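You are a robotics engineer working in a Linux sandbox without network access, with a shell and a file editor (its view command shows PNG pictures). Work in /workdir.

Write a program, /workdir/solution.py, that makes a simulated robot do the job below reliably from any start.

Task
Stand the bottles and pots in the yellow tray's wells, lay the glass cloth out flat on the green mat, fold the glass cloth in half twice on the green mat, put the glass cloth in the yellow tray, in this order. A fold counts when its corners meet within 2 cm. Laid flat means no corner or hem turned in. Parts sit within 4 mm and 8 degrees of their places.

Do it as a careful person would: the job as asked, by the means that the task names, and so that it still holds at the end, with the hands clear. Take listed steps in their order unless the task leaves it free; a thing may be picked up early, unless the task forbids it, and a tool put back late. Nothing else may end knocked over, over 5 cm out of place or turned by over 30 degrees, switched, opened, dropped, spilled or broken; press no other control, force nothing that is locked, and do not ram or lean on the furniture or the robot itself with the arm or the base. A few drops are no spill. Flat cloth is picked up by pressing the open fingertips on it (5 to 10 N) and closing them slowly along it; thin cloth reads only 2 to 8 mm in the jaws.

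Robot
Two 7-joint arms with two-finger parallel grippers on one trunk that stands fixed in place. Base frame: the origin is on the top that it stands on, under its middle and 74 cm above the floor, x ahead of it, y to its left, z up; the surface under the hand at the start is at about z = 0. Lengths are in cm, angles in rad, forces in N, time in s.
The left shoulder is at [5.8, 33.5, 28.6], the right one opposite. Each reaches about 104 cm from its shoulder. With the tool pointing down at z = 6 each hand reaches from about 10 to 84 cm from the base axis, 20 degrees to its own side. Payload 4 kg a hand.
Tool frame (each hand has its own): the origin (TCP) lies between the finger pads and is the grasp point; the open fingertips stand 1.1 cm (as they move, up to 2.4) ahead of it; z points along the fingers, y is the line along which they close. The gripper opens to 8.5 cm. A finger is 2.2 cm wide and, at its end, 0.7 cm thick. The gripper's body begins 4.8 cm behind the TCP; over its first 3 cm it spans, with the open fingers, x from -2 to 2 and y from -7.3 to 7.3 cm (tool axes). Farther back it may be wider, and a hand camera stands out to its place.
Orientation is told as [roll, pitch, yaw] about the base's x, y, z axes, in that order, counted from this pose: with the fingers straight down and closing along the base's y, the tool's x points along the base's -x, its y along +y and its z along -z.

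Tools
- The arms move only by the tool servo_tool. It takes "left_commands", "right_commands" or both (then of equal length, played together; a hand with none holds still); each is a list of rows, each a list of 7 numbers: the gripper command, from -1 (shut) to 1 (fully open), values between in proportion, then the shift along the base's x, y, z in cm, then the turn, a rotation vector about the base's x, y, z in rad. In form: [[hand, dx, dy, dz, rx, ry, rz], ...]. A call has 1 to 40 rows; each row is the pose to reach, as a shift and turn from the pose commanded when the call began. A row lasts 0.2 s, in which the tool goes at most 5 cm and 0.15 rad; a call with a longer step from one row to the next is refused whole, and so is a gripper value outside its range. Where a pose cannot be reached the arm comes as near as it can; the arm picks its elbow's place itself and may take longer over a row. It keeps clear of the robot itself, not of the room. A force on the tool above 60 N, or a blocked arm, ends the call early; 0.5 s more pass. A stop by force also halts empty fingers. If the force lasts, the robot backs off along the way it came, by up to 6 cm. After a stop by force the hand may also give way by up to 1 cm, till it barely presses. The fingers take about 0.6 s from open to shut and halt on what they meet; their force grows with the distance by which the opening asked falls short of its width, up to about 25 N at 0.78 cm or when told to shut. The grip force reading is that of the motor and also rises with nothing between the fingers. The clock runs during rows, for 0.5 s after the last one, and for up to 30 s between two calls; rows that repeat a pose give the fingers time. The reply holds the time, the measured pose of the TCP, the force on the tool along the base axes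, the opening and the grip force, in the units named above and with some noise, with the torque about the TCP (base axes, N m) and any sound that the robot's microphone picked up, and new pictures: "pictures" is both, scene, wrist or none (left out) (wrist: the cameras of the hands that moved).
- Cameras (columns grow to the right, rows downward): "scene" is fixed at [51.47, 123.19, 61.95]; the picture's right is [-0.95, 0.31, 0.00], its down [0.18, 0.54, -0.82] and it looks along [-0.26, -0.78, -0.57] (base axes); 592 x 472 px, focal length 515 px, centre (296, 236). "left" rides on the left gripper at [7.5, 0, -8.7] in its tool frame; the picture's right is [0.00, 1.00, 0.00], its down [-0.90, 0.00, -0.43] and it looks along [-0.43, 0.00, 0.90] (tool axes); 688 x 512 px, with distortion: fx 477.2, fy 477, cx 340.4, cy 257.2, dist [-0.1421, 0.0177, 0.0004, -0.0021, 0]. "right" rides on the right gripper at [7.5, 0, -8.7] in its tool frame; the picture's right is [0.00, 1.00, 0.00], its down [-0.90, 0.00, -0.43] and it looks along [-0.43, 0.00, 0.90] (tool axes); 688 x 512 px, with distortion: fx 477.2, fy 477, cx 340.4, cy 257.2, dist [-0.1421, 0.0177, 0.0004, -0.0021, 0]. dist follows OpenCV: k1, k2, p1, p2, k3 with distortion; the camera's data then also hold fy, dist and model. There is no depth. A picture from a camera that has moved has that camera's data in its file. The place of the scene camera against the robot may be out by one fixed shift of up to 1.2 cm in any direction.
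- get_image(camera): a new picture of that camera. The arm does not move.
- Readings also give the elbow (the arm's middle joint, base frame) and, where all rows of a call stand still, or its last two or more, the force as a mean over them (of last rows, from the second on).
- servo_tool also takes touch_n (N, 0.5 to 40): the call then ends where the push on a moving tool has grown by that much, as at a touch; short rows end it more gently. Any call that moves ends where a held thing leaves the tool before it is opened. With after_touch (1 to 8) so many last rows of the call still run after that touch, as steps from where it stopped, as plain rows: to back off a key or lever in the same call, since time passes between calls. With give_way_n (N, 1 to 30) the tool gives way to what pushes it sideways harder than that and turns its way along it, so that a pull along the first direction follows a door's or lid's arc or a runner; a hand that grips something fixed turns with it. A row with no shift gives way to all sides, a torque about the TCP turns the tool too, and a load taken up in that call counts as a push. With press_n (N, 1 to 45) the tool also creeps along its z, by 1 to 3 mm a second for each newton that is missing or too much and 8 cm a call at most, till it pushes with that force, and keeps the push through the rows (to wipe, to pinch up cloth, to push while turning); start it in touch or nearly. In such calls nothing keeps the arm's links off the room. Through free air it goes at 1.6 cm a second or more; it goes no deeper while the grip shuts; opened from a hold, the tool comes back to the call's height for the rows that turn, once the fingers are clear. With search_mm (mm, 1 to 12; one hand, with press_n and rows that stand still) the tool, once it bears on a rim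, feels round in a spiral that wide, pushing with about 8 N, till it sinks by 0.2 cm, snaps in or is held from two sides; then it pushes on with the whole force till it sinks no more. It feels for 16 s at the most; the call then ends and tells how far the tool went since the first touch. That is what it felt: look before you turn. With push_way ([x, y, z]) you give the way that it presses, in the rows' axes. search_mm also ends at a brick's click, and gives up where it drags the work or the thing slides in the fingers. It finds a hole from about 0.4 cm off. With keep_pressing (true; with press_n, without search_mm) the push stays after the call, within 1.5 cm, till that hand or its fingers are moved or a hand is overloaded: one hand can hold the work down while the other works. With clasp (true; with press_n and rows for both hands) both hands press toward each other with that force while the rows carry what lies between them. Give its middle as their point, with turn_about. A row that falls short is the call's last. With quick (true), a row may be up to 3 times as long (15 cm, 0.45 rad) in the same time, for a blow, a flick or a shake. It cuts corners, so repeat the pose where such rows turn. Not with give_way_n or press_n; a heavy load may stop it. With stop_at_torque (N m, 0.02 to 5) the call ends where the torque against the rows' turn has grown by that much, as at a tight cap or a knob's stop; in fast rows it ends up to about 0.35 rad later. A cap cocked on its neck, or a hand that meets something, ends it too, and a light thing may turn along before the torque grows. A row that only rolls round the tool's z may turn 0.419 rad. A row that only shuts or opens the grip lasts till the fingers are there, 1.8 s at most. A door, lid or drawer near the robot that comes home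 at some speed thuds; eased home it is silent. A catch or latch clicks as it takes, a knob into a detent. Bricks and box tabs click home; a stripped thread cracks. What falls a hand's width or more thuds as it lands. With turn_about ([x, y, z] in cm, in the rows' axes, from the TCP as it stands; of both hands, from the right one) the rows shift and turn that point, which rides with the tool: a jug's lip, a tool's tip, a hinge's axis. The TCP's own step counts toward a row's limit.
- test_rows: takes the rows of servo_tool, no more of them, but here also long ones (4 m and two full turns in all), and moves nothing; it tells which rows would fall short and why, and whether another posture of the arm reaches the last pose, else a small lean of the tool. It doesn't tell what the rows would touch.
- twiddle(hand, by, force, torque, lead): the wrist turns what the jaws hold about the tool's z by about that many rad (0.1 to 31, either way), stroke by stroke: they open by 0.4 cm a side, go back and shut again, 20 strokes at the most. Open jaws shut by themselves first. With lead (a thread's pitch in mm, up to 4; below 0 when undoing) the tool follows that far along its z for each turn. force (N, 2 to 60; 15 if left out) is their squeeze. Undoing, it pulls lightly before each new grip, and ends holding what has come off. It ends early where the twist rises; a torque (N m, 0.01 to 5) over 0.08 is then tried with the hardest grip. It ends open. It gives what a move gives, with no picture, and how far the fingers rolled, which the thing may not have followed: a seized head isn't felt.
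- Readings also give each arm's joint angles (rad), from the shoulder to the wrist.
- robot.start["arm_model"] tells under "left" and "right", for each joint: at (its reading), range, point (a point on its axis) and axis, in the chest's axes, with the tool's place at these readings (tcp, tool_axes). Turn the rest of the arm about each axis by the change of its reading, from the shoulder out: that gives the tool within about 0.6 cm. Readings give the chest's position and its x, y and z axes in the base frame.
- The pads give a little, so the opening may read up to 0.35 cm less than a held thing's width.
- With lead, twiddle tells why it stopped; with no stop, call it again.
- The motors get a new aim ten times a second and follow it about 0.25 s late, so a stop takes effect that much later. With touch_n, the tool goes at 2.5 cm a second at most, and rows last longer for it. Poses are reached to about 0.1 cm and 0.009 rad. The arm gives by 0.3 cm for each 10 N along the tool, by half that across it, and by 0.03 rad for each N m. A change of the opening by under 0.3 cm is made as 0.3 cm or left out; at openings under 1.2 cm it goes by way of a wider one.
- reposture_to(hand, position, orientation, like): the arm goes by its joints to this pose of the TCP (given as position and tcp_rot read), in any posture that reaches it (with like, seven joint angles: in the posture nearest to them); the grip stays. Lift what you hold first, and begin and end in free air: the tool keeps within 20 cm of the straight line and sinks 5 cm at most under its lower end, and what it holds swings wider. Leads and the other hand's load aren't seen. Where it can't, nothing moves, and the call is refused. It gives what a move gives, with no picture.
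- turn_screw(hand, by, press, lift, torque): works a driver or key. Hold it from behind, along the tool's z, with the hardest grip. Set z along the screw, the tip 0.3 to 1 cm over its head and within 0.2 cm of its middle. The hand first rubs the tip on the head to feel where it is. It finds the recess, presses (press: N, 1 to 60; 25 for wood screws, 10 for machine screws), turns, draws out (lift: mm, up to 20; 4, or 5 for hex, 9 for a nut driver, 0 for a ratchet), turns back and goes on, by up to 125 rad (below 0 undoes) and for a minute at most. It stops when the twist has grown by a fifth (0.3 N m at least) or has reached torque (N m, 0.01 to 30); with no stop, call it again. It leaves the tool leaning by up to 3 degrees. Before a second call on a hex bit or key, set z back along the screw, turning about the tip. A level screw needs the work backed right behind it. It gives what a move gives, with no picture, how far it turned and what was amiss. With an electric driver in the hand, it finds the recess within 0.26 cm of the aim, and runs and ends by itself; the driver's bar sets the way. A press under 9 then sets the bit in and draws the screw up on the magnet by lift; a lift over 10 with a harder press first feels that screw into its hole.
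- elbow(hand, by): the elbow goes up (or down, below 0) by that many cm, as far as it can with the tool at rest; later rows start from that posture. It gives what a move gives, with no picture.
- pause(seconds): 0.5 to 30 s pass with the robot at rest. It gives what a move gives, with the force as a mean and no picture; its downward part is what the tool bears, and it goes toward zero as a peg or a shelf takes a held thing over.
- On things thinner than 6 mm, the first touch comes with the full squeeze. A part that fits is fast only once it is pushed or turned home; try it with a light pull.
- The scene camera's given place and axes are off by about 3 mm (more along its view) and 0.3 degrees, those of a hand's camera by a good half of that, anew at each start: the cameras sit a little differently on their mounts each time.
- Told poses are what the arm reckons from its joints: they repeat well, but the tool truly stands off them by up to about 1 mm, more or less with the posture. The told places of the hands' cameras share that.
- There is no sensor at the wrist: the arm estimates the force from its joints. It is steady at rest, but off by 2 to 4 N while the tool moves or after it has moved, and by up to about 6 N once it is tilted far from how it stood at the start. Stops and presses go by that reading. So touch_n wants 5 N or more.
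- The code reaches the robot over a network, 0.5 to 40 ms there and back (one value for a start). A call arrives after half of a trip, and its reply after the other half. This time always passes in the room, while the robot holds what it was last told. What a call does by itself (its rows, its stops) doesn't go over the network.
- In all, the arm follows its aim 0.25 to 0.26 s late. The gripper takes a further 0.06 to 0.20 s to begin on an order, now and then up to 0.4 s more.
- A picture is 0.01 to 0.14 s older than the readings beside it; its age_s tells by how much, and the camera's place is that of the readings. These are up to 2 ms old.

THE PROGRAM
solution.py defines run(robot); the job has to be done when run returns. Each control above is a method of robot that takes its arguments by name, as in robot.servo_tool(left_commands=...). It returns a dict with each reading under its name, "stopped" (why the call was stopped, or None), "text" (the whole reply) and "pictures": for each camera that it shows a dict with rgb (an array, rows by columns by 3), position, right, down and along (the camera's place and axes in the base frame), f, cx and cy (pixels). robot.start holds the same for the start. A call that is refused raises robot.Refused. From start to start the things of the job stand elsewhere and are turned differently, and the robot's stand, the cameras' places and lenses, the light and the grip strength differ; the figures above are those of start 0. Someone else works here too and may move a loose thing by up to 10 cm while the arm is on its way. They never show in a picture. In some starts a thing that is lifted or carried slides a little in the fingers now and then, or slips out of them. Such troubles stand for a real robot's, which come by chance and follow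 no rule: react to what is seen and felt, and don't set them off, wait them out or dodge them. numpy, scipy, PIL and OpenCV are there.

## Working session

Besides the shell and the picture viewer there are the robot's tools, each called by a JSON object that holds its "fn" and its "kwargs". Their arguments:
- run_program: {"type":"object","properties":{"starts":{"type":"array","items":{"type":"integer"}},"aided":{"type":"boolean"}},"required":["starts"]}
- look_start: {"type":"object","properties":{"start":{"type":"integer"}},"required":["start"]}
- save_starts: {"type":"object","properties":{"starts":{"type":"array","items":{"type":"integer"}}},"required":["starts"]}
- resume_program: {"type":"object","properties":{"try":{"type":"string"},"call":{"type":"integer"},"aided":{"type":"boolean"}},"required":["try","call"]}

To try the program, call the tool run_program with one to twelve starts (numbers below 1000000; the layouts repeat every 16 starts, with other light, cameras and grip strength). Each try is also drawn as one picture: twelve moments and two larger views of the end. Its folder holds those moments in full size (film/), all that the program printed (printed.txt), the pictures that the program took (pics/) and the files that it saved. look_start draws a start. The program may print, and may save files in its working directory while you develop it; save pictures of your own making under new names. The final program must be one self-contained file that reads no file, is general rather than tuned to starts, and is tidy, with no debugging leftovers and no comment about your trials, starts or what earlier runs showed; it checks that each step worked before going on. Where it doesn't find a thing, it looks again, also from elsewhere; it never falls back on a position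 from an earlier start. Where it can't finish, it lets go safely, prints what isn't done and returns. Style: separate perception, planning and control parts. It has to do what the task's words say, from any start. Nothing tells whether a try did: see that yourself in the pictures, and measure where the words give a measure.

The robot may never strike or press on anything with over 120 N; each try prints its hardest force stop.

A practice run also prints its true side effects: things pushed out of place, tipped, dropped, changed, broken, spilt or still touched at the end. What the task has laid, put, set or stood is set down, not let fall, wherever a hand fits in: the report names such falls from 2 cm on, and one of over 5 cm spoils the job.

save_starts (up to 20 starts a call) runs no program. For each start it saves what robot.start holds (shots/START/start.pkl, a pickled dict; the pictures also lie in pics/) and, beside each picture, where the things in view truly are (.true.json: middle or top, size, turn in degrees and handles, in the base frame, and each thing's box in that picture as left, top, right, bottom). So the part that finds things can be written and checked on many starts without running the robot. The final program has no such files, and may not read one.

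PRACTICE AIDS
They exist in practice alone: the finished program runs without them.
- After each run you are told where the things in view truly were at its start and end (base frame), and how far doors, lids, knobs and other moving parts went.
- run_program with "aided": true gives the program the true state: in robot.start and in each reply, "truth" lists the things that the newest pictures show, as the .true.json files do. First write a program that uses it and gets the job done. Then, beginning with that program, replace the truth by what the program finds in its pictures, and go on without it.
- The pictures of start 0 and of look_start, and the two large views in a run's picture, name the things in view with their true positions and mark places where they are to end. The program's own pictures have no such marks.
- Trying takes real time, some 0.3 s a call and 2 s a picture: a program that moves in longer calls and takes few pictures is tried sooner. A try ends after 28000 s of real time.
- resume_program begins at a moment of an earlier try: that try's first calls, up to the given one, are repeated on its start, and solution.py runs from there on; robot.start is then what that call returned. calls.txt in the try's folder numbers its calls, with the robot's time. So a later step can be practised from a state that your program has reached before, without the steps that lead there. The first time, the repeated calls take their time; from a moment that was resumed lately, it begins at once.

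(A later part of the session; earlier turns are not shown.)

```bash
cd /workdir; cat src/40_planning*
```

```text
# ======================================================================================
# Planning: the arms, the room, and ways through it
# ======================================================================================

SAFE_HEIGHT = 20.0


def fill_box(low, high, radius):
    """Balls (rows of x, y, z, radius) that fill a box."""
    ticks = [np.linspace(a + radius, b - radius, max(1, int(np.ceil((b - a) / radius)) - 1)) for a, b in zip(low, high)]
    centres = np.stack(np.meshgrid(*ticks), -1).reshape(-1, 3)
    return np.c_[centres, np.full(len(centres), radius)]


def fill_rod(a, b, radius):
    centres = np.linspace(a, b, int(norm(np.subtract(b, a)) / 2.5) + 2)
    return np.c_[centres, np.full(len(centres), radius)]


def placed(balls, pose):
    return np.c_[pose[0] + balls[:, :3] @ pose[1].T, balls[:, 3]]


def gap_between(some, others):
    return (cdist(some[:, :3], others[:, :3]) - some[:, 3:] - others[:, 3]).min()


def finger_balls(opening):
    """The fingers and their links, in the tool frame."""
    inner, tip = opening / 2, fingertip_reach(opening)
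    one = np.vstack([fill_box((-1.15, inner - 0.05, tip - 4.0), (1.15, inner + 0.85, tip + 0.05), 0.45),
                     fill_box((-1.0, inner + 0.2, tip - 4.0), (1.0, inner + 1.6, tip - 1.6), 0.7),
                     fill_box((-1.9, inner - 0.2, tip - 6.4), (1.9, inner + 2.8, tip - 3.9), 0.9)])
    return np.vstack([one, one * [1, -1, 1, 1]])


HAND_BODY = np.vstack([fill_box((-2, -7.3, -9.0), (2, 7.3, -4.8), 1.5),
                       fill_box((3, -2.4, -12.5), (10.2, 2.4, -7.0), 1.5),
                       fill_box((3, -4.8, -20.0), (10.2, 4.8, -14.5), 2.0),
                       fill_box((-7, -2.5, -12.5), (-3, 2.5, -8.0), 1.5),
                       fill_rod((0, 0, -11.5), (0, 0, -31.0), 4.7)])


def hand_balls(pose, opening):
    return placed(np.vstack([finger_balls(opening), HAND_BODY]), pose)


class Arm:
    """The kinematics of one arm."""

    def __init__(self, start, hand):
        model = start['arm_model'][hand]
        chest, origin = np.array(start['chest axes'], float).T, np.array(start['chest position'], float)
        self.low, self.high = np.array(model['range']).T + [[0.03], [-0.03]]
        self.points = np.array(model['point']) @ chest.T + origin
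        self.pivots = np.array([unit(a) for a in model['axis']]) @ chest.T
        self.tool = (chest @ model['tcp'] + origin, nearest_rotation(chest @ np.array(model['tool_axes']).T))
        self.tool, self.points, self.pivots = self.forward(-np.array(model['at']))
        self.base = self.points[0, :2]

    def forward(self, joints):
        """The tool's pose, and a point on each joint's axis with that axis."""
        axes, shift = np.eye(3), np.zeros(3)
        points, pivots = np.zeros((7, 3)), np.zeros((7, 3))
        for i, step in enumerate(Rotation.from_rotvec(self.pivots * np.asarray(joints)[:, None]).as_matrix()):
            points[i], pivots[i] = axes @ self.points[i] + shift, axes @ self.pivots[i]
            axes = axes @ step
            shift = points[i] - axes @ self.points[i]
        return (axes @ self.tool[0] + shift, axes @ self.tool[1]), points, pivots

    def follow(self, pose, joints):
        """The joints with which the arm, moving as little as it can, comes to the pose, or None."""
        joints = np.array(joints, float)
        for _ in range(15):
            (position, axes), points, pivots = self.forward(joints)
            error = np.r_[(pose[0] - position) / 30, turn_between(axes, pose[1])]
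            if norm(error) < 2e-3:
                return joints if np.all((self.low < joints) & (joints < self.high)) else None
            jacobian = np.vstack([np.cross(pivots, position - points).T / 30, pivots.T])
            step = jacobian.T @ np.linalg.solve(jacobian @ jacobian.T + 1e-3 * np.eye(6), error)
            joints = joints + step * min(1, 0.4 / np.abs(step).max())
        return None

    def posture(self, pose):
        """The joints that reach the pose with the elbow at its highest, or None."""
        upper, lower = norm(self.points[3] - self.points[1]), norm(self.points[5] - self.points[3])
        span = pose[0] - pose[1][:, 2] * norm(self.tool[0] - self.points[5]) - at(self.base, self.points[1, 2])
        bend = (span @ span - upper ** 2 - lower ** 2) / (2 * upper * lower)
        if not np.cos(self.high[3]) < bend < 0.97:
            return None
        elbow = np.arccos(bend)
        shoulder = np.arctan2(norm(span[:2]), span[2]) - np.arctan2(lower * np.sin(elbow), upper + lower * bend)
        joints = np.array([heading(span) * np.sign(self.pivots[0, 2]), shoulder, 0, elbow, 0, 0, 0])
        (_, axes), _, pivots = self.forward(joints)
        wrist = nearest_rotation(np.column_stack([np.cross(pivots[5], pivots[4]), pivots[5], pivots[4]]))
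        a, b, c = Rotation.from_matrix(wrist.T @ pose[1] @ axes.T @ wrist).as_euler('ZYZ')
        if abs(a) > np.pi / 2:
            a, b, c = wrap(a + np.pi), -b, wrap(c + np.pi)
        joints[4:] = a, b, c * np.sign(pivots[6] @ pivots[4])
        if np.any(joints < self.low) or np.any(joints > self.high):
            return None
        return self.follow(pose, joints)

    def column_balls(self):
        return fill_rod(at(self.base, 1.0), at(self.base, self.points[1, 2]), 4.9)

    def link_balls(self, joints):
        points = self.forward(joints)[1]
        return np.vstack([fill_rod(points[1], points[3], 5.6), fill_rod(points[3], points[5], 5.2)])

    def balls(self, joints, opening):
        return np.vstack([self.link_balls(joints), hand_balls(self.forward(joints)[0], opening)])


class Room:
    """What is known of the bench and the things on it, as room to keep clear of."""

    def __init__(self, arms):
        self.arms = arms
        self.mat = None
        self.bench_edge = None
        self.board_votes = np.zeros(len(BOARD_PLACES))
        self.tray = None
        self.cloth = None
        self.standing = {}   # container: (x, y, z) of its foot
        self.parking = {hand: (at(arms[hand].base + out, 30), hand_axes(np.pi)) for hand, out in zip(HANDS, ([34, 22], [32, -12]))}
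        self.parked = {hand: arms[hand].posture(pose) for hand, pose in self.parking.items()}

    def surface(self, xy):
        return MAT_TOP if np.abs(self.mat.to_local(xy)).max() < MAT_SIDE / 2 else 0.0

    def well_foot(self, kind):
        return at(self.tray.to_base(kind.well_at), TRAY_FLOOR)

    def fixed_distance(self, p):
        """Distance from the camera pole between the arms, and from the wall and the instruction
        board behind the mat."""
        pole = segment_distance(p, (0, 0, 8), (-13, 0, 75)) - 2.2
        foot = np.maximum(segment_distance(p[..., :2], (-0.5, 0), (-10, 0)) - 5.8, p[..., 2] - 11)
        if self.mat is None:
            return np.minimum(pole, foot)
        local, z = self.mat.to_local(p), p[..., 2]
        ahead, aside = np.moveaxis(BOARD_PLACES[np.argmax(self.board_votes)].to_local(local), -1, 0)
        board = np.maximum.reduce([(ahead - 0.5) * np.sin(BOARD_SLOPE) + z * np.cos(BOARD_SLOPE),
                                   np.abs(aside) - BOARD_WIDTH / 2 - 1, z - BOARD_HEIGHT])
        return np.minimum.reduce([pole, foot, board, local[..., 0] + 48.5])

    def on_bench(self, xy):
        free = self.fixed_distance(np.concatenate([xy, np.zeros_like(xy[..., :1])], -1)) > 0
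        if self.tray is not None:
            free &= box_distance(self.tray.to_local(xy), TRAY_SIZE / 2) > 0
        return free & (xy[..., 0] < self.bench_edge)

    def cloth_ground(self, xy):
        ahead, aside = np.moveaxis(self.mat.to_local(xy), -1, 0)
        return (xy[..., 0] < self.bench_edge - 0.3) & (ahead > -MAT_SIDE / 2) & (aside < 47) & (norm(xy) > 7)

    def clearance(self, balls, skip=None):
        p, gaps = balls[:, :3], []
        if self.tray is not None:
            local = self.tray.to_local(p)
            gaps.append(np.maximum(box_distance(np.c_[local, p[:, 2]], np.r_[TRAY_SIZE / 2, TRAY_TOP - 0.6]),
                                   -box_distance(local - RECESS_AT, RECESS_SIDE / 2)))
        for kind, foot in self.standing.items():
            if kind is not skip:
                off = norm(p[:, :2] - foot[:2])
                for radius, top in ((kind.radius, kind.shoulder + 0.4), (kind.cap_radius, kind.height)):
                    gaps.append(box_distance(np.c_[off, p[:, 2] - foot[2]], (radius, top)))
        return float((np.minimum.reduce(gaps + [self.fixed_distance(p)]) - balls[:, 3]).min())

    def hand_clearance(self, pose, opening, skip=None):
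        """The gap between a hand and the room, the arms' columns included."""
        balls = hand_balls(pose, opening)
        columns = [(segment_distance(balls[:, :3], at(arm.base), at(arm.base, arm.points[1, 2])) - balls[:, 3]).min() - 6.0
                   for arm in self.arms.values()]
        return min(self.clearance(balls, skip), *columns)

    def swing_is_clear(self, hand, start, end, other_arm):
        """Whether the straight way between two postures keeps well off everything."""
        for joints in np.linspace(start, end, 3 + int(np.abs(end - start).max() / 0.15))[1:-1]:
            balls = self.arms[hand].balls(joints, OPEN)
            if self.clearance(balls) < 1.5 or (balls[:, 2] - balls[:, 3]).min() < 9 or gap_between(balls, other_arm) < 0:
                return False
        return True

    def postures_along(self, hand, poses, joints):
        """The joints at each pose in turn, or None where the arm cannot follow with its links clear."""
        arm, postures = self.arms[hand], []
        for pose in poses:
            joints = None if joints is None else arm.follow(pose, joints)
            if joints is None or abs(joints[2]) > 1.0 or self.clearance(arm.link_balls(joints)) < 2:
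                return None
            postures.append(joints)
        return postures

    def can_follow(self, hand, poses):
        return self.postures_along(hand, poses, self.arms[hand].posture(poses[0])) is not None

    def arms_apart(self, postures, opening):
        return gap_between(*(self.arms[hand].balls(postures[hand], opening) for hand in HANDS))


def between(start, end, step=3.0, step_turn=0.25):
    """Poses along the straight way from one pose to another, the first left out."""
    count = max(1, int(np.ceil(max(norm(end[0] - start[0]) / step, norm(turn_between(start[1], end[1])) / step_turn))))
    return [blend(start, end, share) for share in np.arange(1, count + 1) / count]


def through(poses):
    """Poses close together along the straight ways through the given ones."""
    return poses[:1] + [pose for leg in zip(poses, poses[1:]) for pose in between(*leg, 5.0)]


def raised(pose, by):
    return pose[0] + by * UP, pose[1]


def shifted(pose, by):
    return pose[0] + at(by), pose[1]


def backed(pose, by):
    return pose[0] - by * pose[1][:, 2], pose[1]


def at_safe_height(pose):
    return raised(pose, max(0.0, SAFE_HEIGHT - pose[0][2]))


def wrist_twist(arm, xy, yaw):
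    """A hand's yaw, counted from the middle of the wrist's range at that place."""
    return wrap(yaw - heading(xy - arm.base) - np.pi)


# ======================================================================================
# Planning: bottles and pots
# ======================================================================================

Hold = namedtuple('Hold', 'yaw lean')


def holding_pose(kind, foot, hold):
    """The tool's pose when it holds a container that stands at foot."""
    axes = hand_axes(hold.yaw, hold.lean)
    ahead = fingertip_reach(kind.grip_width) - 1.25 + 0.9 * abs(np.sin(hold.lean))
    return foot + kind.grip_height * UP - ahead * axes[:, 2], axes


def best_hold(room, hand, kind, foot, lean, opening, enough):
    """The roomiest hold with that lean on a container at foot, with its cost, or None."""
    arm, found = room.arms[hand], []
    for yaw in room.tray.yaw + np.arange(24) * np.pi / 12:
        twist, pose = abs(wrist_twist(arm, foot[:2], yaw)), holding_pose(kind, foot, Hold(yaw, lean))
        if twist < 2.5 and arm.posture(pose) is not None:
            gap = min(room.hand_clearance(backed(pose, by), opening, kind) for by in (0, 2, 5, 11))
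            if gap > 0.13 * enough:
                found.append((2 * max(0, enough - gap) + 0.3 * twist, Hold(yaw, lean)))
    for cost, hold in sorted(found):
        pose = holding_pose(kind, foot, hold)
        over = backed(pose, 11)
        if room.can_follow(hand, between(at_safe_height(over), over) + between(over, raised(pose, -0.5))):
            return cost, hold
    return None


def plan_put(room, hand, kind, goal, lean):
    return best_hold(room, hand, kind, goal, lean, kind.grip_width + 1.2, 0.8)


def plan_holds(room, hand, kind, foot, goal):
    """How to take a container, and how to hold it at its goal: (take, put, opening) or None."""
    plans = []
    for lean in (0.0, -0.25, 0.25, -0.45, 0.45, -0.6, -0.8):
        put = plan_put(room, hand, kind, goal, lean)
        for spare in (3.0, 1.6):
            opening = min(OPEN, kind.grip_width + spare)
            take = put and best_hold(room, hand, kind, foot, lean, opening, 2.0)
            if take and plan_carry(room, hand, kind, foot, take[1], goal + 4 * UP, put[1]):
                plans.append((take[0] + put[0] + 4 * abs(lean) + 0.3 * (3 - spare), take[1], put[1], opening))
                if take[0] < 0.8:
                    break
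        if plans and min(plans)[0] < 1.3 + 4 * abs(lean):
            break
    return min(plans)[1:] if plans else None


def plan_carry(room, hand, kind, start, take, end, put):
    """Poses that take an upright container round the arm's column from start to end (its foot),
    no higher than the things on the way ask for."""
    arm = room.arms[hand]
    (near, far), angles = [norm(p[:2] - arm.base) for p in (start, end)], [heading(p[:2] - arm.base) for p in (start, end)]
    twists = wrist_twist(arm, start[:2], take.yaw), wrist_twist(arm, end[:2], put.yaw)
    count = int(max(abs(angles[1] - angles[0]) * 35 + abs(far - near), 14 * abs(twists[1] - twists[0])) / 2.5) + 3
    for bulge in (0, 6, 12, 20):
        spots, holds, heights = [], [], []
        for s in np.linspace(0, 1, count):
            angle = angles[0] + s * (angles[1] - angles[0])
            spots.append(arm.base + direction(angle) * (near + s * (far - near) + bulge * np.sin(np.pi * s) ** 0.7))
            holds.append(Hold(angle + np.pi + twists[0] + s * (twists[1] - twists[0]), take.lean))
            for z in np.arange(1.5, 16):
                foot = at(spots[-1], z)
                load = np.c_[np.linspace(foot, foot + kind.height * UP, 4) + kind.radius * UP, np.full(4, kind.radius)]
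                load[0] = (*(foot + 0.6 * kind.radius * UP), 1.2 * kind.radius)
                over_cloth = room.cloth is not None and z < 7.5 and room.cloth.distance(spots[-1]) < 3 + kind.radius
                if not over_cloth and room.clearance(load, kind) > 0.4 and \
                        room.hand_clearance(holding_pose(kind, foot, holds[-1]), kind.grip_width, kind) > 1.0:
                    break
            heights.append(z)
        heights = [max(h - 1.5 * max(0, abs(i - k) - 1) for k, h in enumerate(heights)) for i in range(count)]
        heights[-1] = max(heights[-1], end[2])
        poses = [holding_pose(kind, at(xy, z), hold) for xy, z, hold in zip(spots, heights, holds)]
        if room.can_follow(hand, poses):
            return poses
    return None
```

```bash
cd /workdir; cat src/70_job_containers*
```

```text
# ======================================================================================
# The job: looking round
# ======================================================================================

class Scout:
    """Finds the things on the bench with the left hand's camera, and keeps the room up to date."""

    def __init__(self, rig):
        self.rig, self.room = rig, rig.room
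        self.packed = set()

    def overview(self, xy, height=52.0, slant=0.4, opening=OPEN, yaw=np.pi):
        """A picture of the bench round xy."""
        arm = self.rig.arms['left']
        poses = [camera_over(np.asarray(xy, float), height - lower, yaw + aside, slant + steeper)
                 for lower in (0, 6, 12) for steeper in (0, -0.15, 0.15, -0.3) for aside in (0, 0.5, -0.5)]
        for pose in poses:
            joints = arm.posture(pose)
            if joints is not None and self.room.clearance(arm.balls(joints, OPEN)) > 4:
                self.rig.travel('left', pose, opening)
                return self.rig.look('left')
        raise Trouble(f'no view of {np.round(xy)}')

    def park(self, hand):
        """Takes a hand out to its own side; the other one goes first if it bars the way."""
        rig, other, poses = self.rig, HANDS[hand == HANDS[0]], self.room.parking
        if norm(rig.aim[hand][0] - poses[hand][0]) > 1:
            rig.rise(hand)
            rig.rise(other)
            if not rig.way_is_clear(hand, poses[hand]) and rig.way_is_clear(other, poses[other]):
                rig.travel(other, poses[other])
            rig.travel(hand, poses[hand])

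    def find_the_mat(self):
        base = self.rig.arms['left'].base
        for offset in ((20, 5), (20, 25), (20, -15), (30, 5)):
            view = self.overview(base + offset, 58, 0.3)
            self.room.mat = find_mat(view)
            if self.room.mat is not None:
                self.room.bench_edge = find_bench_edge(view, self.room.mat)
                self.room.board_votes += board_votes(view, self.room.mat)
                return
        raise Trouble('the green mat is not to be seen')

    def search_spots(self, first):
        """Places to look at: the one nearest to the likely place, then all along the bench."""
        spots = [(-5, 32), (-10, -34), (-2, 0), (-13, 38), (-14, -26), (5, 42), (3, -45), (-20, -42), (-20, 28)]
        return sorted(self.room.mat.to_base(spots), key=lambda spot: norm(spot - first))

    def survey(self, xy, opening=OPEN):
        """Takes over what an overview shows; gives the names of the things found."""
        view, room, found = self.overview(xy, opening=opening), self.room, set()
        room.board_votes += board_votes(view, room.mat)
        if len(self.packed) < len(CONTAINERS):
            room.cloth = find_cloth(view, room.cloth_ground, xy) or room.cloth
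        tray = find_tray(view)
        if tray is not None:
            room.tray = tray
            found.add('tray')
        for kind in CONTAINERS:
            xy = None if kind in self.packed else find_standing(view, kind, room.on_bench, room.cloth)
            if xy is not None:
                room.standing[kind] = at(xy, room.surface(xy))
                found.add(kind.name)
            elif kind in self.packed:
                room.standing[kind] = room.well_foot(kind)
        return found

    def find_the_tray(self, opening=OPEN):
        guess = self.room.tray.origin if self.room.tray else self.room.mat.to_base((-5, 32))
        if not any('tray' in self.survey(spot, opening) for spot in self.search_spots(guess)):
            raise Trouble('the yellow tray is not to be seen')

    def check_wells(self):
        """Looks down into the tray, and takes over which containers stand in their wells."""
        self.find_the_tray()
        tray = self.room.tray
        view = self.overview(tray.to_base((CONTAINERS[0].well_at[0], 0)), 36, 0.2)
        caps = {kind: find_cap(view, kind, self.room.well_foot(kind)[:2], TRAY_FLOOR) for kind in CONTAINERS}
        self.packed = {kind for kind, xy in caps.items() if xy is not None and norm(xy - self.room.well_foot(kind)[:2]) < 0.7}

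    def find_container(self, kind):
        guess = self.room.standing.pop(kind, at(self.room.mat.to_base((-10, -34))))[:2]
        if not any(kind.name in self.survey(spot) for spot in self.search_spots(guess)):
            raise Trouble(f'the {kind.name} is not to be seen')

    def bare_spots(self, near, opening=OPEN):
        spots = find_bare_spots(self.overview(near, opening=opening), near, self.room.on_bench)
        return [at(spot, self.room.surface(spot)) for spot in spots]

    def look_round(self):
        self.park('right')
        self.find_the_mat()
        self.calibrate()
        return True

    def calibrate(self):
        """Finds how the left camera sits on its mount, from three views of the wells."""
        self.find_the_tray()
        tray = self.room.tray
        middle = tray.to_base((CONTAINERS[0].well_at[0], 0))
        views = [self.overview(middle - [3, 0], 58, 0.28)]
        for yaw in (tray.yaw + np.pi, tray.yaw):
            self.rig.travel('left', (at(middle + 2.5 * direction(yaw), 13.0), hand_axes(yaw)))
            views.append(self.rig.look('left'))
        result = mount_error_from(views, tray)
        if result is None:
            raise Trouble('the wells did not show clearly')
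        self.rig.mount_error['left'] = self.rig.mount_error['left'] + result[0]
        self.room.tray = result[1]


# ======================================================================================
# The job: bottles and pots
# ======================================================================================

class Packer:
    """Stands the containers in their wells."""

    def __init__(self, scout):
        self.scout, self.rig, self.room = scout, scout.rig, scout.room
        self.attempts = dict.fromkeys(CONTAINERS, 0)
        self.tray_in_doubt = False
        self.taken = None   # the hand, the container and the hold, from the grip until it is let go

    def holds(self, hand, kind):
        return abs(self.rig.opening(hand) - kind.grip_width + 0.15) < 0.5

    def check_hold(self, hand, kind):
        if not self.holds(hand, kind):
            raise Trouble(f'the {kind.name} is not in the hand')

    def take(self, hand, kind, hold, opening):
        rig, foot = self.rig, self.room.standing[kind]
        rig.travel(hand, backed(holding_pose(kind, foot, hold), 11.0), opening)
        for back in (kind.height - kind.grip_height + 2.6 + kind.radius * abs(np.sin(hold.lean)), 0.0):
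            xy = find_cap(rig.look(hand, foot + kind.height * UP), kind, foot[:2], foot[2])
            if xy is None:
                raise Trouble(f'the {kind.name} is no longer where it stood')
            foot = self.room.standing[kind] = at(xy, foot[2])
            pose = backed(holding_pose(kind, foot, hold), back)
            rig.move({hand: [backed(pose, (pose[0] - rig.aim[hand][0]) @ pose[1][:, 2])]})
            rig.move({hand: [pose]}, speed=10, **({} if back else {'touch_n': 10}))
        rig.fingers([hand], [kind.grip_width + 0.6, kind.grip_width - 1.2, kind.grip_width - 1.2])
        self.taken = hand, kind, hold
        self.check_hold(hand, kind)

    def carry(self, hand, kind, take, end, put):
        way = plan_carry(self.room, hand, kind, self.room.standing[kind], take, end, put)
        if way is None:
            self.rig.travel(hand, holding_pose(kind, end, put), None)
        else:
            self.rig.move({hand: way[:1]}, speed=10)
            self.rig.move({hand: way[1:]}, speed=15)
        self.check_hold(hand, kind)

    def let_go(self, hand, kind, foot):
        self.rig.fingers([hand], [kind.grip_width + 1.2] * 2)
        self.room.standing[kind], self.taken = foot, None
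        self.rig.move({hand: [backed(self.rig.aim[hand], kind.height - kind.grip_height + 6)]}, speed=12)

    def set_down(self, hand, kind, foot, put):
        self.rig.try_move({hand: [raised(holding_pose(kind, foot, put), -0.1)]}, speed=4, touch_n=5)
        self.let_go(hand, kind, foot)

    def lookout(self, kind, put):
        """Where to hold a container so that the camera sees its well beside it."""
        return at(self.room.well_foot(kind)[:2] + direction(put.yaw) * (kind.radius + 1.0), TRAY_TOP + 2.5)

    def insert(self, kind, put):
        """Looks at the well and lowers the held container into it; feels for it if it meets the rim."""
        rig, self.tray_in_doubt = self.rig, True
        expected = self.room.well_foot(kind)[:2]
        xy = find_well(rig.look('left'), kind, expected)
        if xy is None:
            raise Trouble(f'the well of the {kind.name} is no longer where it was')
        well, depth = at(xy, TRAY_FLOOR), TRAY_TOP - TRAY_FLOOR
        seated = holding_pose(kind, well, put)
        rig.move({'left': [(at(seated[0], rig.aim['left'][0][2]), seated[1]), raised(seated, depth + 1.5)]}, speed=10)
        rig.try_move({'left': [raised(seated, -0.1)]}, speed=2.5, touch_n=6)
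        on_rim = rig.pose('left')[0][2] > seated[0][2] + 0.6 * depth
        if on_rim:
            rig.fingers(['left'], [rig.asked['left']] * 3, press_n=8, search_mm=4, push_way=[0, 0, -1])
        self.check_hold('left', kind)
        if rig.pose('left')[0][2] > seated[0][2] + 0.6 * depth:
            raise Trouble(f'the {kind.name} did not find its well')
        self.let_go('left', kind, well)
        self.tray_in_doubt = on_rim or norm(xy - expected) > 0.4

    def put_aside(self, hand, kind, hold):
        """Stands a held container on a bare spot, or else on what is right under it."""
        rig = self.rig
        try:
            rig.rise(hand)
            for spot in self.scout.bare_spots(self.room.mat.to_base((10, 8 if hand == 'left' else -25)), None)[:12]:
                put = plan_put(self.room, hand, kind, spot, hold.lean)
                if put is not None:
                    rig.travel(hand, raised(holding_pose(kind, spot, put[1]), 3), None)
                    return self.set_down(hand, kind, spot, put[1])
        except Trouble as trouble:
            print(trouble)
        position, axes = rig.aim[hand]
        rig.try_move({hand: [(at(position, kind.grip_height), axes)]}, speed=4, touch_n=5)
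        self.let_go(hand, kind, at(position))

    def recover(self):
        """Leaves both hands empty and lifted."""
        taken, self.taken = self.taken, None
        if taken and self.holds(*taken[:2]):
            self.put_aside(*taken)
        elif taken:
            self.rig.fingers(taken[:1], [taken[1].grip_width + 1.2] * 2)
        for hand in HANDS:
            if self.rig.aim[hand][0][2] < 12:
                self.rig.try_move({hand: [backed(self.rig.aim[hand], 6)]}, speed=10)
            self.rig.rise(hand)

    def bring_out(self, kind):
        """Moves a container out of a tight place, with whichever hand gets at it."""
        foot = self.room.standing[kind]
        spots = self.scout.bare_spots(self.room.mat.to_base((5, -18 if foot[1] < self.room.mat.origin[1] else 12)))
        spots = [spot for spot in spots if 24 < norm(spot[:2] - self.rig.arms['left'].base) < 60]
        for hand in HANDS[::-1]:
            for spot in [spot for spot in spots if norm(spot[:2] - self.rig.arms[hand].base) < 68][:2]:
                plan = plan_holds(self.room, hand, kind, foot, spot)
                if plan is not None:
                    take, put, opening = plan
                    if hand == 'right':
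                        self.scout.park('left')
                    self.take(hand, kind, take, opening)
                    self.carry(hand, kind, take, spot + 2 * UP, put)
                    self.set_down(hand, kind, spot, put)
                    return self.scout.park('right')
        raise Trouble(f'no room to take the {kind.name}')

    def advance(self):
        """Works on the next container that is not in its well. Tells whether all are seen to be in."""
        if len(self.scout.packed) == len(CONTAINERS):
            self.scout.check_wells()
            return len(self.scout.packed) == len(CONTAINERS)
        kind = min((kind for kind in CONTAINERS if kind not in self.scout.packed), key=self.attempts.get)
        self.attempts[kind] += 1
        self.pack(kind)
        return False

    def pack(self, kind):
        """Stands a container in its well, or first brings it out of a place where that cannot be done."""
        room = self.room
        if self.tray_in_doubt:
            self.scout.find_the_tray()
        self.scout.find_container(kind)
        plan = plan_holds(room, 'left', kind, room.standing[kind], room.well_foot(kind))
        if plan is None:
            return self.bring_out(kind)
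        take, put, opening = plan
        self.take('left', kind, take, opening)
        self.carry('left', kind, take, self.lookout(kind, put), put)
        del room.standing[kind]
        self.insert(kind, put)
        self.scout.packed.add(kind)
```

```bash
cd /workdir; cat src/30_perception*
```

```text
# ======================================================================================
# Perception
# ======================================================================================

# Colours are told as log(red / green) and log(blue / green), less those of the mat.
CLOTH_HUE = np.array([0.30, 0.17])
WOOD_HUE = np.array([0.44, -0.04])
USUAL_MAT_COLOUR = np.array([-0.28, -0.22, 4.75])


# Where the middle of the instruction board's foot may be, in the mat's frame.
BOARD_PLACES = [Frame(np.array([x, y]), yaw)
                for x in np.arange(-31, -20, 0.7) for y in np.arange(-14, 16) for yaw in np.arange(-2, 3) * 0.05]


class Grid:
    """A raster over the bench: rows run along x, columns along y."""

    def __init__(self, low, high, step):
        self.origin, self.step = np.array(low, float), step
        self.xy = np.stack(np.meshgrid(*[np.arange(a, b, step) for a, b in zip(low, high)], indexing='ij'), -1)

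    @classmethod
    def around(cls, centre, reach, step):
        return cls(np.asarray(centre) - reach, np.asarray(centre) + reach, step)

    def to_xy(self, pixel):
        return self.origin + np.asarray(pixel, float)[..., ::-1] * self.step

    def to_pixel(self, xy):
        return ((np.asarray(xy, float)[..., :2] - self.origin) / self.step)[..., ::-1]

    def disc(self, radius):
        n = 2 * int(round(radius / self.step)) + 1
        return cv2.getStructuringElement(cv2.MORPH_ELLIPSE, (n, n))

    def value_at(self, image, xy):
        col, row = np.moveaxis(np.round(self.to_pixel(xy)).astype(int), -1, 0)
        return image[np.clip(row, 0, image.shape[0] - 1), np.clip(col, 0, image.shape[1] - 1)]


def remounted(eye, axes, error):
    """A camera's place and axes after a shift and a turn on its mount, both in the picture's axes."""
    return eye + error[:3] @ axes, Rotation.from_rotvec(error[3:6]).as_matrix() @ axes


class View:
    """One picture with its camera. It keeps track of the pixels that the robot itself hides."""

    def __init__(self, picture, mount_error=np.zeros(6)):
        self.rgb = np.ascontiguousarray(picture['rgb'], np.uint8)
        axes = nearest_rotation(np.array([picture[k] for k in ('right', 'down', 'along')], float))
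        self.eye, self.axes = remounted(np.array(picture['position'], float), axes, mount_error)
        self.focal = np.array([picture['f'], picture.get('fy', picture['f'])], float)
        self.centre = np.array([picture['cx'], picture['cy']], float)
        self.dist = np.array(picture.get('dist', np.zeros(5)), float)
        self.clear = np.ones(self.rgb.shape[:2], np.uint8)
        logs = np.log(cv2.GaussianBlur(self.rgb.astype(np.float32), (0, 0), 0.7) + 4)
        self.colour = np.dstack([logs[..., 0] - logs[..., 1], logs[..., 2] - logs[..., 1], logs[..., 1]])

    def project(self, points):
        c = (np.asarray(points, float) - self.eye) @ self.axes.T
        x, y = np.moveaxis(c[..., :2] / np.maximum(c[..., 2:], 1e-3), -1, 0)
        r2 = np.minimum(x * x + y * y, 1.6)
        k1, k2, p1, p2, k3 = self.dist[:5]
        scale = 1 + r2 * (k1 + r2 * (k2 + r2 * k3))
        bent = np.stack([x * scale + 2 * p1 * x * y + p2 * (r2 + 2 * x * x),
                         y * scale + 2 * p2 * x * y + p1 * (r2 + 2 * y * y)], -1)
        return np.clip(bent * self.focal + self.centre, -5000, 5000)

    def lift(self, xy, z_from, z_to):
        """Where the line of sight through a point at one height passes another height."""
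        return self.eye[:2] + (xy - self.eye[:2]) * (self.eye[2] - z_to) / (self.eye[2] - z_from)

    def top_map(self, grid, z):
        """Hues and brightness on the level plane at z, and which cells of it are seen."""
        pixel = self.project(np.dstack([grid.xy, np.full(grid.xy.shape[:2], z)])).astype(np.float32)
        colour = cv2.remap(self.colour, pixel, None, cv2.INTER_LINEAR, borderMode=cv2.BORDER_REPLICATE)
        return colour, cv2.remap(self.clear, pixel, None, cv2.INTER_NEAREST) > 0

    def hide(self, balls, depth=np.inf):
        """Marks as unseen what lies behind those balls (rows of x, y, z, radius) that are nearer than depth."""
        ring = np.linspace(0, 2 * np.pi, 12, endpoint=False)[:, None]
        for *centre, radius in balls:
            sight = centre - self.eye
            distance = norm(sight)
            if sight @ self.axes[2] < 0.4 * distance or not 1.3 * radius < distance < depth + radius:
                continue
            across = unit(np.cross(sight, self.axes[1]))
            spokes = np.cos(ring) * across + np.sin(ring) * np.cross(sight / distance, across)
            rim = centre + 1.04 * radius / np.sqrt(1 - (radius / distance) ** 2) * spokes
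            cv2.fillConvexPoly(self.clear, cv2.convexHull(np.round(self.project(rim)).astype(np.int32)), 0)

    def green_colour(self):
        """The mat's colour in this picture, if enough of it shows."""
        green = (self.clear > 0) & (self.colour[..., 0] < -0.15) & (self.colour[..., 1] < -0.04)
        return np.median(self.colour[green], axis=0) if green.mean() > 0.03 else None

    def balance(self, mat_colour):
        """Takes the camera's colour cast out; what is blown out counts as white."""
        self.colour = (self.colour - mat_colour).astype(np.float32)
        self.colour[self.rgb[..., 1] > 247, :2] = CLOTH_HUE


def is_green(colour):
    return norm(colour[..., :2]) < 0.17


def is_yellow(colour):
    return (colour[..., 1] < -0.33) & (np.abs(colour[..., 0] - 0.48) < 0.2)


def woodiness(colour):
    """0 for the hue of white things, 1 for the hue of the bench."""
    span = WOOD_HUE - CLOTH_HUE
    return (colour[..., :2] - CLOTH_HUE) @ span / (span @ span)


def is_white(colour):
    return (norm(colour[..., :2] - CLOTH_HUE) < 0.16) & (colour[..., 2] > -0.7)


def is_wood(colour):
    return norm(colour[..., :2] - WOOD_HUE) < 0.13


def largest_patch(mask):
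    count, labels, stats, _ = cv2.connectedComponentsWithStats(mask.astype(np.uint8))
    return labels == 1 + np.argmax(stats[1:, cv2.CC_STAT_AREA]) if count > 1 else mask


def border_of(patch, seen, grid):
    """Points on a patch's outer border, and whether each has a free view on both sides."""
    contour = max(cv2.findContours(patch.astype(np.uint8), cv2.RETR_EXTERNAL, cv2.CHAIN_APPROX_NONE)[0], key=len)
    points = grid.to_xy(contour[:, 0])
    free = cv2.erode(seen.astype(np.uint8), grid.disc(0.5), borderValue=0)
    return points, grid.value_at(free, points) > 0


def find_rectangle(member, seen, grid, size, levels=(lambda xy: xy,)):
    """The frame of a rectangle of known size that a partly hidden patch fills, or None. For a thing
    with height, the levels take the patch's border to its foot and to its top."""
    patch = largest_patch(cv2.morphologyEx((member & seen).astype(np.uint8), cv2.MORPH_OPEN, grid.disc(0.25)))
    if patch.sum() * grid.step ** 2 < 0.25 * size[0] * size[1]:
        return None
    points, free = border_of(patch, seen, grid)
    votes = cv2.resize(np.where(patch, 1.0, -1.0 * seen).astype(np.float32), None, fx=0.25, fy=0.25,
                       interpolation=cv2.INTER_AREA)
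    window = Grid.around((0, 0), norm(size) / 2, 4 * grid.step)
    best = (-np.inf, None)
    for yaw in np.arange(-np.pi / 2, np.pi / 2, 0.05):
        inside = box_distance(Frame(np.zeros(2), yaw).to_local(window.xy), size / 2) < 0
        _, score, _, where = cv2.minMaxLoc(cv2.filter2D(votes, -1, inside.astype(np.float32),
                                                        borderType=cv2.BORDER_CONSTANT))
        best = max(best, (score, (*grid.to_xy(4 * np.array(where) + 1.5), yaw)), key=lambda item: item[0])

    def misfit(v):
        return np.min([box_distance(Frame(v[:2], v[2]).to_local(level(points[free])), size / 2) for level in levels], 0)

    if free.sum() * grid.step < size[1]:
        return None
    fit = least_squares(misfit, best[1], loss='cauchy', f_scale=0.25, x_scale=[1, 1, 0.05])
    return Frame(fit.x[:2], fit.x[2]) if np.mean(np.abs(fit.fun) < 0.5) > 0.5 else None


def find_mat(view):
    grid = Grid.around(view.eye[:2] - [15, 0], np.array([45, 55]), 0.2)
    colour, seen = view.top_map(grid, MAT_TOP)
    mat = find_rectangle(is_green(colour), seen, grid, np.array([MAT_SIDE, MAT_SIDE]))
    return mat and Frame(mat.origin, wrap(4 * mat.yaw) / 4)


def find_bench_edge(view, mat):
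    """The x at which the bench ends beyond the mat."""
    grid = Grid(mat.origin + [MAT_SIDE / 2 + 0.5, -15], mat.origin + [MAT_SIDE / 2 + 15, 15], 0.1)
    colour, seen = view.top_map(grid, 0.0)
    hue = np.median(colour[..., :2], axis=1)
    off_bench = (norm(hue - np.median(hue[3:15], axis=0)) > 0.07) | (seen.mean(1) < 0.5)
    off_bench[:10] = False
    return grid.xy[np.argmax(off_bench) if off_bench.any() else -1, 0, 0]


def board_votes(view, mat):
    """How well the picture agrees with each of BOARD_PLACES: the face pale, the bench round it bare."""
    local = Grid((-2.75, -BOARD_WIDTH / 2 - 3.5), (2, BOARD_WIDTH / 2 + 4), 1.0).xy.reshape(-1, 2)
    on_face = (local[:, 0] < 0) & (np.abs(local[:, 1]) < BOARD_WIDTH / 2)
    spots = np.array([mat.to_base(place.to_base(local)) for place in BOARD_PLACES])
    heights = np.broadcast_to(np.where(on_face, -local[:, 0] * np.tan(BOARD_SLOPE), 0), spots.shape[:2])
    pale = np.pad(np.where(is_wood(view.colour) | is_green(view.colour), -1, is_white(view.colour)) * view.clear.astype(int), 1)
    pixel = np.clip(np.round(view.project(np.dstack([spots, heights]))).astype(int) + 1, 0, np.array(pale.shape[::-1]) - 1)
    return pale[pixel[..., 1], pixel[..., 0]] @ np.where(on_face, 1, -1)


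def circle_scores(view, grid, z, radius, bright):
    """How clearly (0 to 1) a level circle, bright or dark, shows round each cell. Of a bright
    one, a cap, the rim away from the camera counts most."""
    colour, seen = view.top_map(grid, z)
    shade = colour[..., 2] + colour[..., 1].clip(max=CLOTH_HUE[1]) if bright else -colour[..., 2]
    slope = np.stack(np.gradient(cv2.GaussianBlur(shade.astype(np.float32), (0, 0), max(0.04 / grid.step, 0.6)), grid.step), -1)
    slope *= (seen / (norm(slope) + 1.0))[..., None]
    reach = int((radius + 0.2) / grid.step) + 1
    offset = np.stack(np.mgrid[-reach:reach + 1, -reach:reach + 1], -1) * grid.step
    outward = offset / (norm(offset)[..., None] + 1e-9)
    weight = np.exp(-0.5 * ((norm(offset) - radius) / max(0.05, 0.6 * grid.step)) ** 2)
    if bright:
        weight *= np.where(outward @ unit(grid.xy.mean((0, 1)) - view.eye[:2]) > -0.35, 1.0, 0.15)
    kernel = (-weight[..., None] * outward / weight.sum()).astype(np.float32)
    return sum(cv2.filter2D(slope[..., k].astype(np.float32), -1, kernel[..., k], borderType=cv2.BORDER_CONSTANT)
               for k in (0, 1))


def find_circle(view, guess, z, radius, bright, search):
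    """The centre of a clear circle near the guess, or None."""
    grid = Grid.around(guess, radius + search + 0.3, 0.03)
    score = np.where(norm(grid.xy - guess) > search, -1, circle_scores(view, grid, z, radius, bright))
    peak = np.unravel_index(np.argmax(score), score.shape)
    if score[peak] < 0.36 or norm(grid.xy[peak] - guess) > search - 0.05:
        return None
    near = np.maximum(score - 0.93 * score[peak], 0) * (norm(grid.xy - grid.xy[peak]) < 0.2)
    return (grid.xy * near[..., None]).sum((0, 1)) / near.sum()


def find_well(view, kind, guess, search=1.2):
    return find_circle(view, guess, TRAY_TOP - 0.05, kind.well_radius, False, search)


def find_cap(view, kind, guess, floor=0.0, search=1.2):
    centre = find_circle(view, guess, floor + kind.height - 0.05, kind.cap_radius - 0.03, True, search)
    if centre is None:
        return None
    colour, seen = view.top_map(Grid.around(centre, 0.55 * kind.cap_radius, 0.1), floor + kind.height)
    return centre if seen.mean() > 0.3 and is_white(colour)[seen].mean() > 0.8 else None


def find_tray(view):
    """The tray's frame; of the two ways round, that in which its recess shows where it should."""
    grid = Grid.around(view.eye[:2] - [15, 0], np.array([40, 45]), 0.15)
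    colour, seen = view.top_map(grid, TRAY_TOP)
    yellow = cv2.morphologyEx(is_yellow(colour).astype(np.uint8), cv2.MORPH_CLOSE, grid.disc(0.6)) > 0
    if yellow.any():
        hull = cv2.convexHull(cv2.findNonZero(largest_patch(yellow).astype(np.uint8)))
        covered = cv2.dilate(is_white(colour).astype(np.uint8), grid.disc(0.6))
        yellow |= cv2.fillConvexPoly(np.zeros_like(covered), hull, 1) & covered > 0
    tray = find_rectangle(yellow, seen, grid, TRAY_SIZE, (lambda xy: xy, lambda xy: view.lift(xy, TRAY_TOP, 0.1)))
    if tray is None or grid.value_at(seen, tray.to_base(Grid.around((0, 0), TRAY_SIZE / 2, 1.0).xy)).mean() < 0.75:
        return None

    def unevenness(frame):
        spots = frame.to_base([(-10.8, y) for y in np.arange(-9.5, 9.5, 0.15)])
        values = grid.value_at(colour, spots)[grid.value_at(seen, spots)]
        return norm(np.diff(values[::3], axis=0)).mean() if len(values) > 20 else 0.03

    return max(tray, Frame(tray.origin, wrap(tray.yaw + np.pi)), key=unevenness)


def is_body(colour, kind):
    hue, want = colour[..., :2] - CLOTH_HUE, np.array(kind.hue)
    along = hue @ unit(want)
    return (along > 0.2 * norm(want) + 0.42 * (want[1] < 0)) & (np.abs(cross2(hue, unit(want))) < 0.08 + 0.22 * along)


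def body_share(view, kind, xy):
    """How much of the side that a container at xy turns to the camera has that container's colour."""
    angles, heights = np.meshgrid(heading(view.eye[:2] - xy) + np.linspace(-1, 1, 15), np.linspace(0.3, kind.shoulder, 24))
    side = np.dstack([xy[0] + kind.radius * np.cos(angles), xy[1] + kind.radius * np.sin(angles), heights])
    colour = cv2.remap(view.colour, view.project(side).astype(np.float32), None, cv2.INTER_LINEAR)
    return is_body(colour, kind).mean()


def find_standing(view, kind, on_bench, cloth):
    """Where a container stands: a white cap of its size over a body of its colour."""
    grid = Grid.around(view.eye[:2] - [18, 0], np.array([34, 42]), 0.12)
    colour, seen = view.top_map(grid, kind.height)
    disc = grid.disc(0.75 * kind.cap_radius).astype(np.float32)
    white = cv2.filter2D((is_white(colour) & seen).astype(np.float32), -1, disc / disc.sum())
    score = circle_scores(view, grid, kind.height, kind.cap_radius, True) * ((white > 0.85) & on_bench(grid.xy))
    for _ in range(6):
        peak = np.unravel_index(np.argmax(score), score.shape)
        if score[peak] < 0.3:
            break
        xy = find_cap(view, kind, grid.xy[peak], search=0.6)
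        if xy is not None and not (cloth and cloth.distance(xy) < -2) and body_share(view, kind, xy) > (0.1 if kind.hue[1] < 0 else 0.03):
            return xy
        score[norm(grid.xy - grid.xy[peak]) < 2 * kind.cap_radius] = 0
    return None


def find_bare_spots(view, near, on_bench):
    """Spots with a hand's breadth of bare mat or bare bench round them, the nearest first."""
    grid = Grid.around(near, 27.0, 0.5)
    colour, seen = view.top_map(grid, MAT_TOP)
    seen &= on_bench(grid.xy)
    bare = sum(cv2.erode(cv2.medianBlur((kind & seen).astype(np.uint8), 3), grid.disc(4.5), borderValue=0)
               for kind in (is_green(colour), is_wood(colour)))
    return sorted(grid.xy[::6, ::6][bare[::6, ::6] > 0], key=lambda spot: norm(spot - near))


def mount_error_from(views, tray):
    """How a hand camera sits on its mount, from views of the wells from far and from opposite sides
    near by, and the tray's frame that goes with it. None if the wells don't show."""
    sightings = [(view, kind, find_well(view, kind, tray.to_base(kind.well_at), 1.5))
                 for view in views for kind in CONTAINERS]
    sightings = [s for s in sightings if s[2] is not None]
    if min(sum(s[0] is view for s in sightings) for view in views) < 2:
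        return None

    def misfit(v):
        frame, errors = Frame(v[6:8], v[8]), [0.1 * v[:3], 4 * v[3:6]]
        for view, kind, centre in sightings:
            eye, axes = remounted(view.eye, view.axes, v)
            sight = view.axes @ (at(centre, TRAY_TOP) - view.eye) @ axes
            seen = eye[:2] + sight[:2] * (TRAY_TOP - eye[2]) / sight[2]
            errors.append((seen - frame.to_base(kind.well_at)) * 25 / norm(sight))
        return np.concatenate(errors)

    fit = least_squares(misfit, np.r_[np.zeros(6), tray.origin, tray.yaw], loss='soft_l1', f_scale=0.05, x_scale='jac')
    return (fit.x[:6], Frame(fit.x[6:8], fit.x[8])) if np.abs(fit.fun[6:]).mean() < 0.08 else None
```

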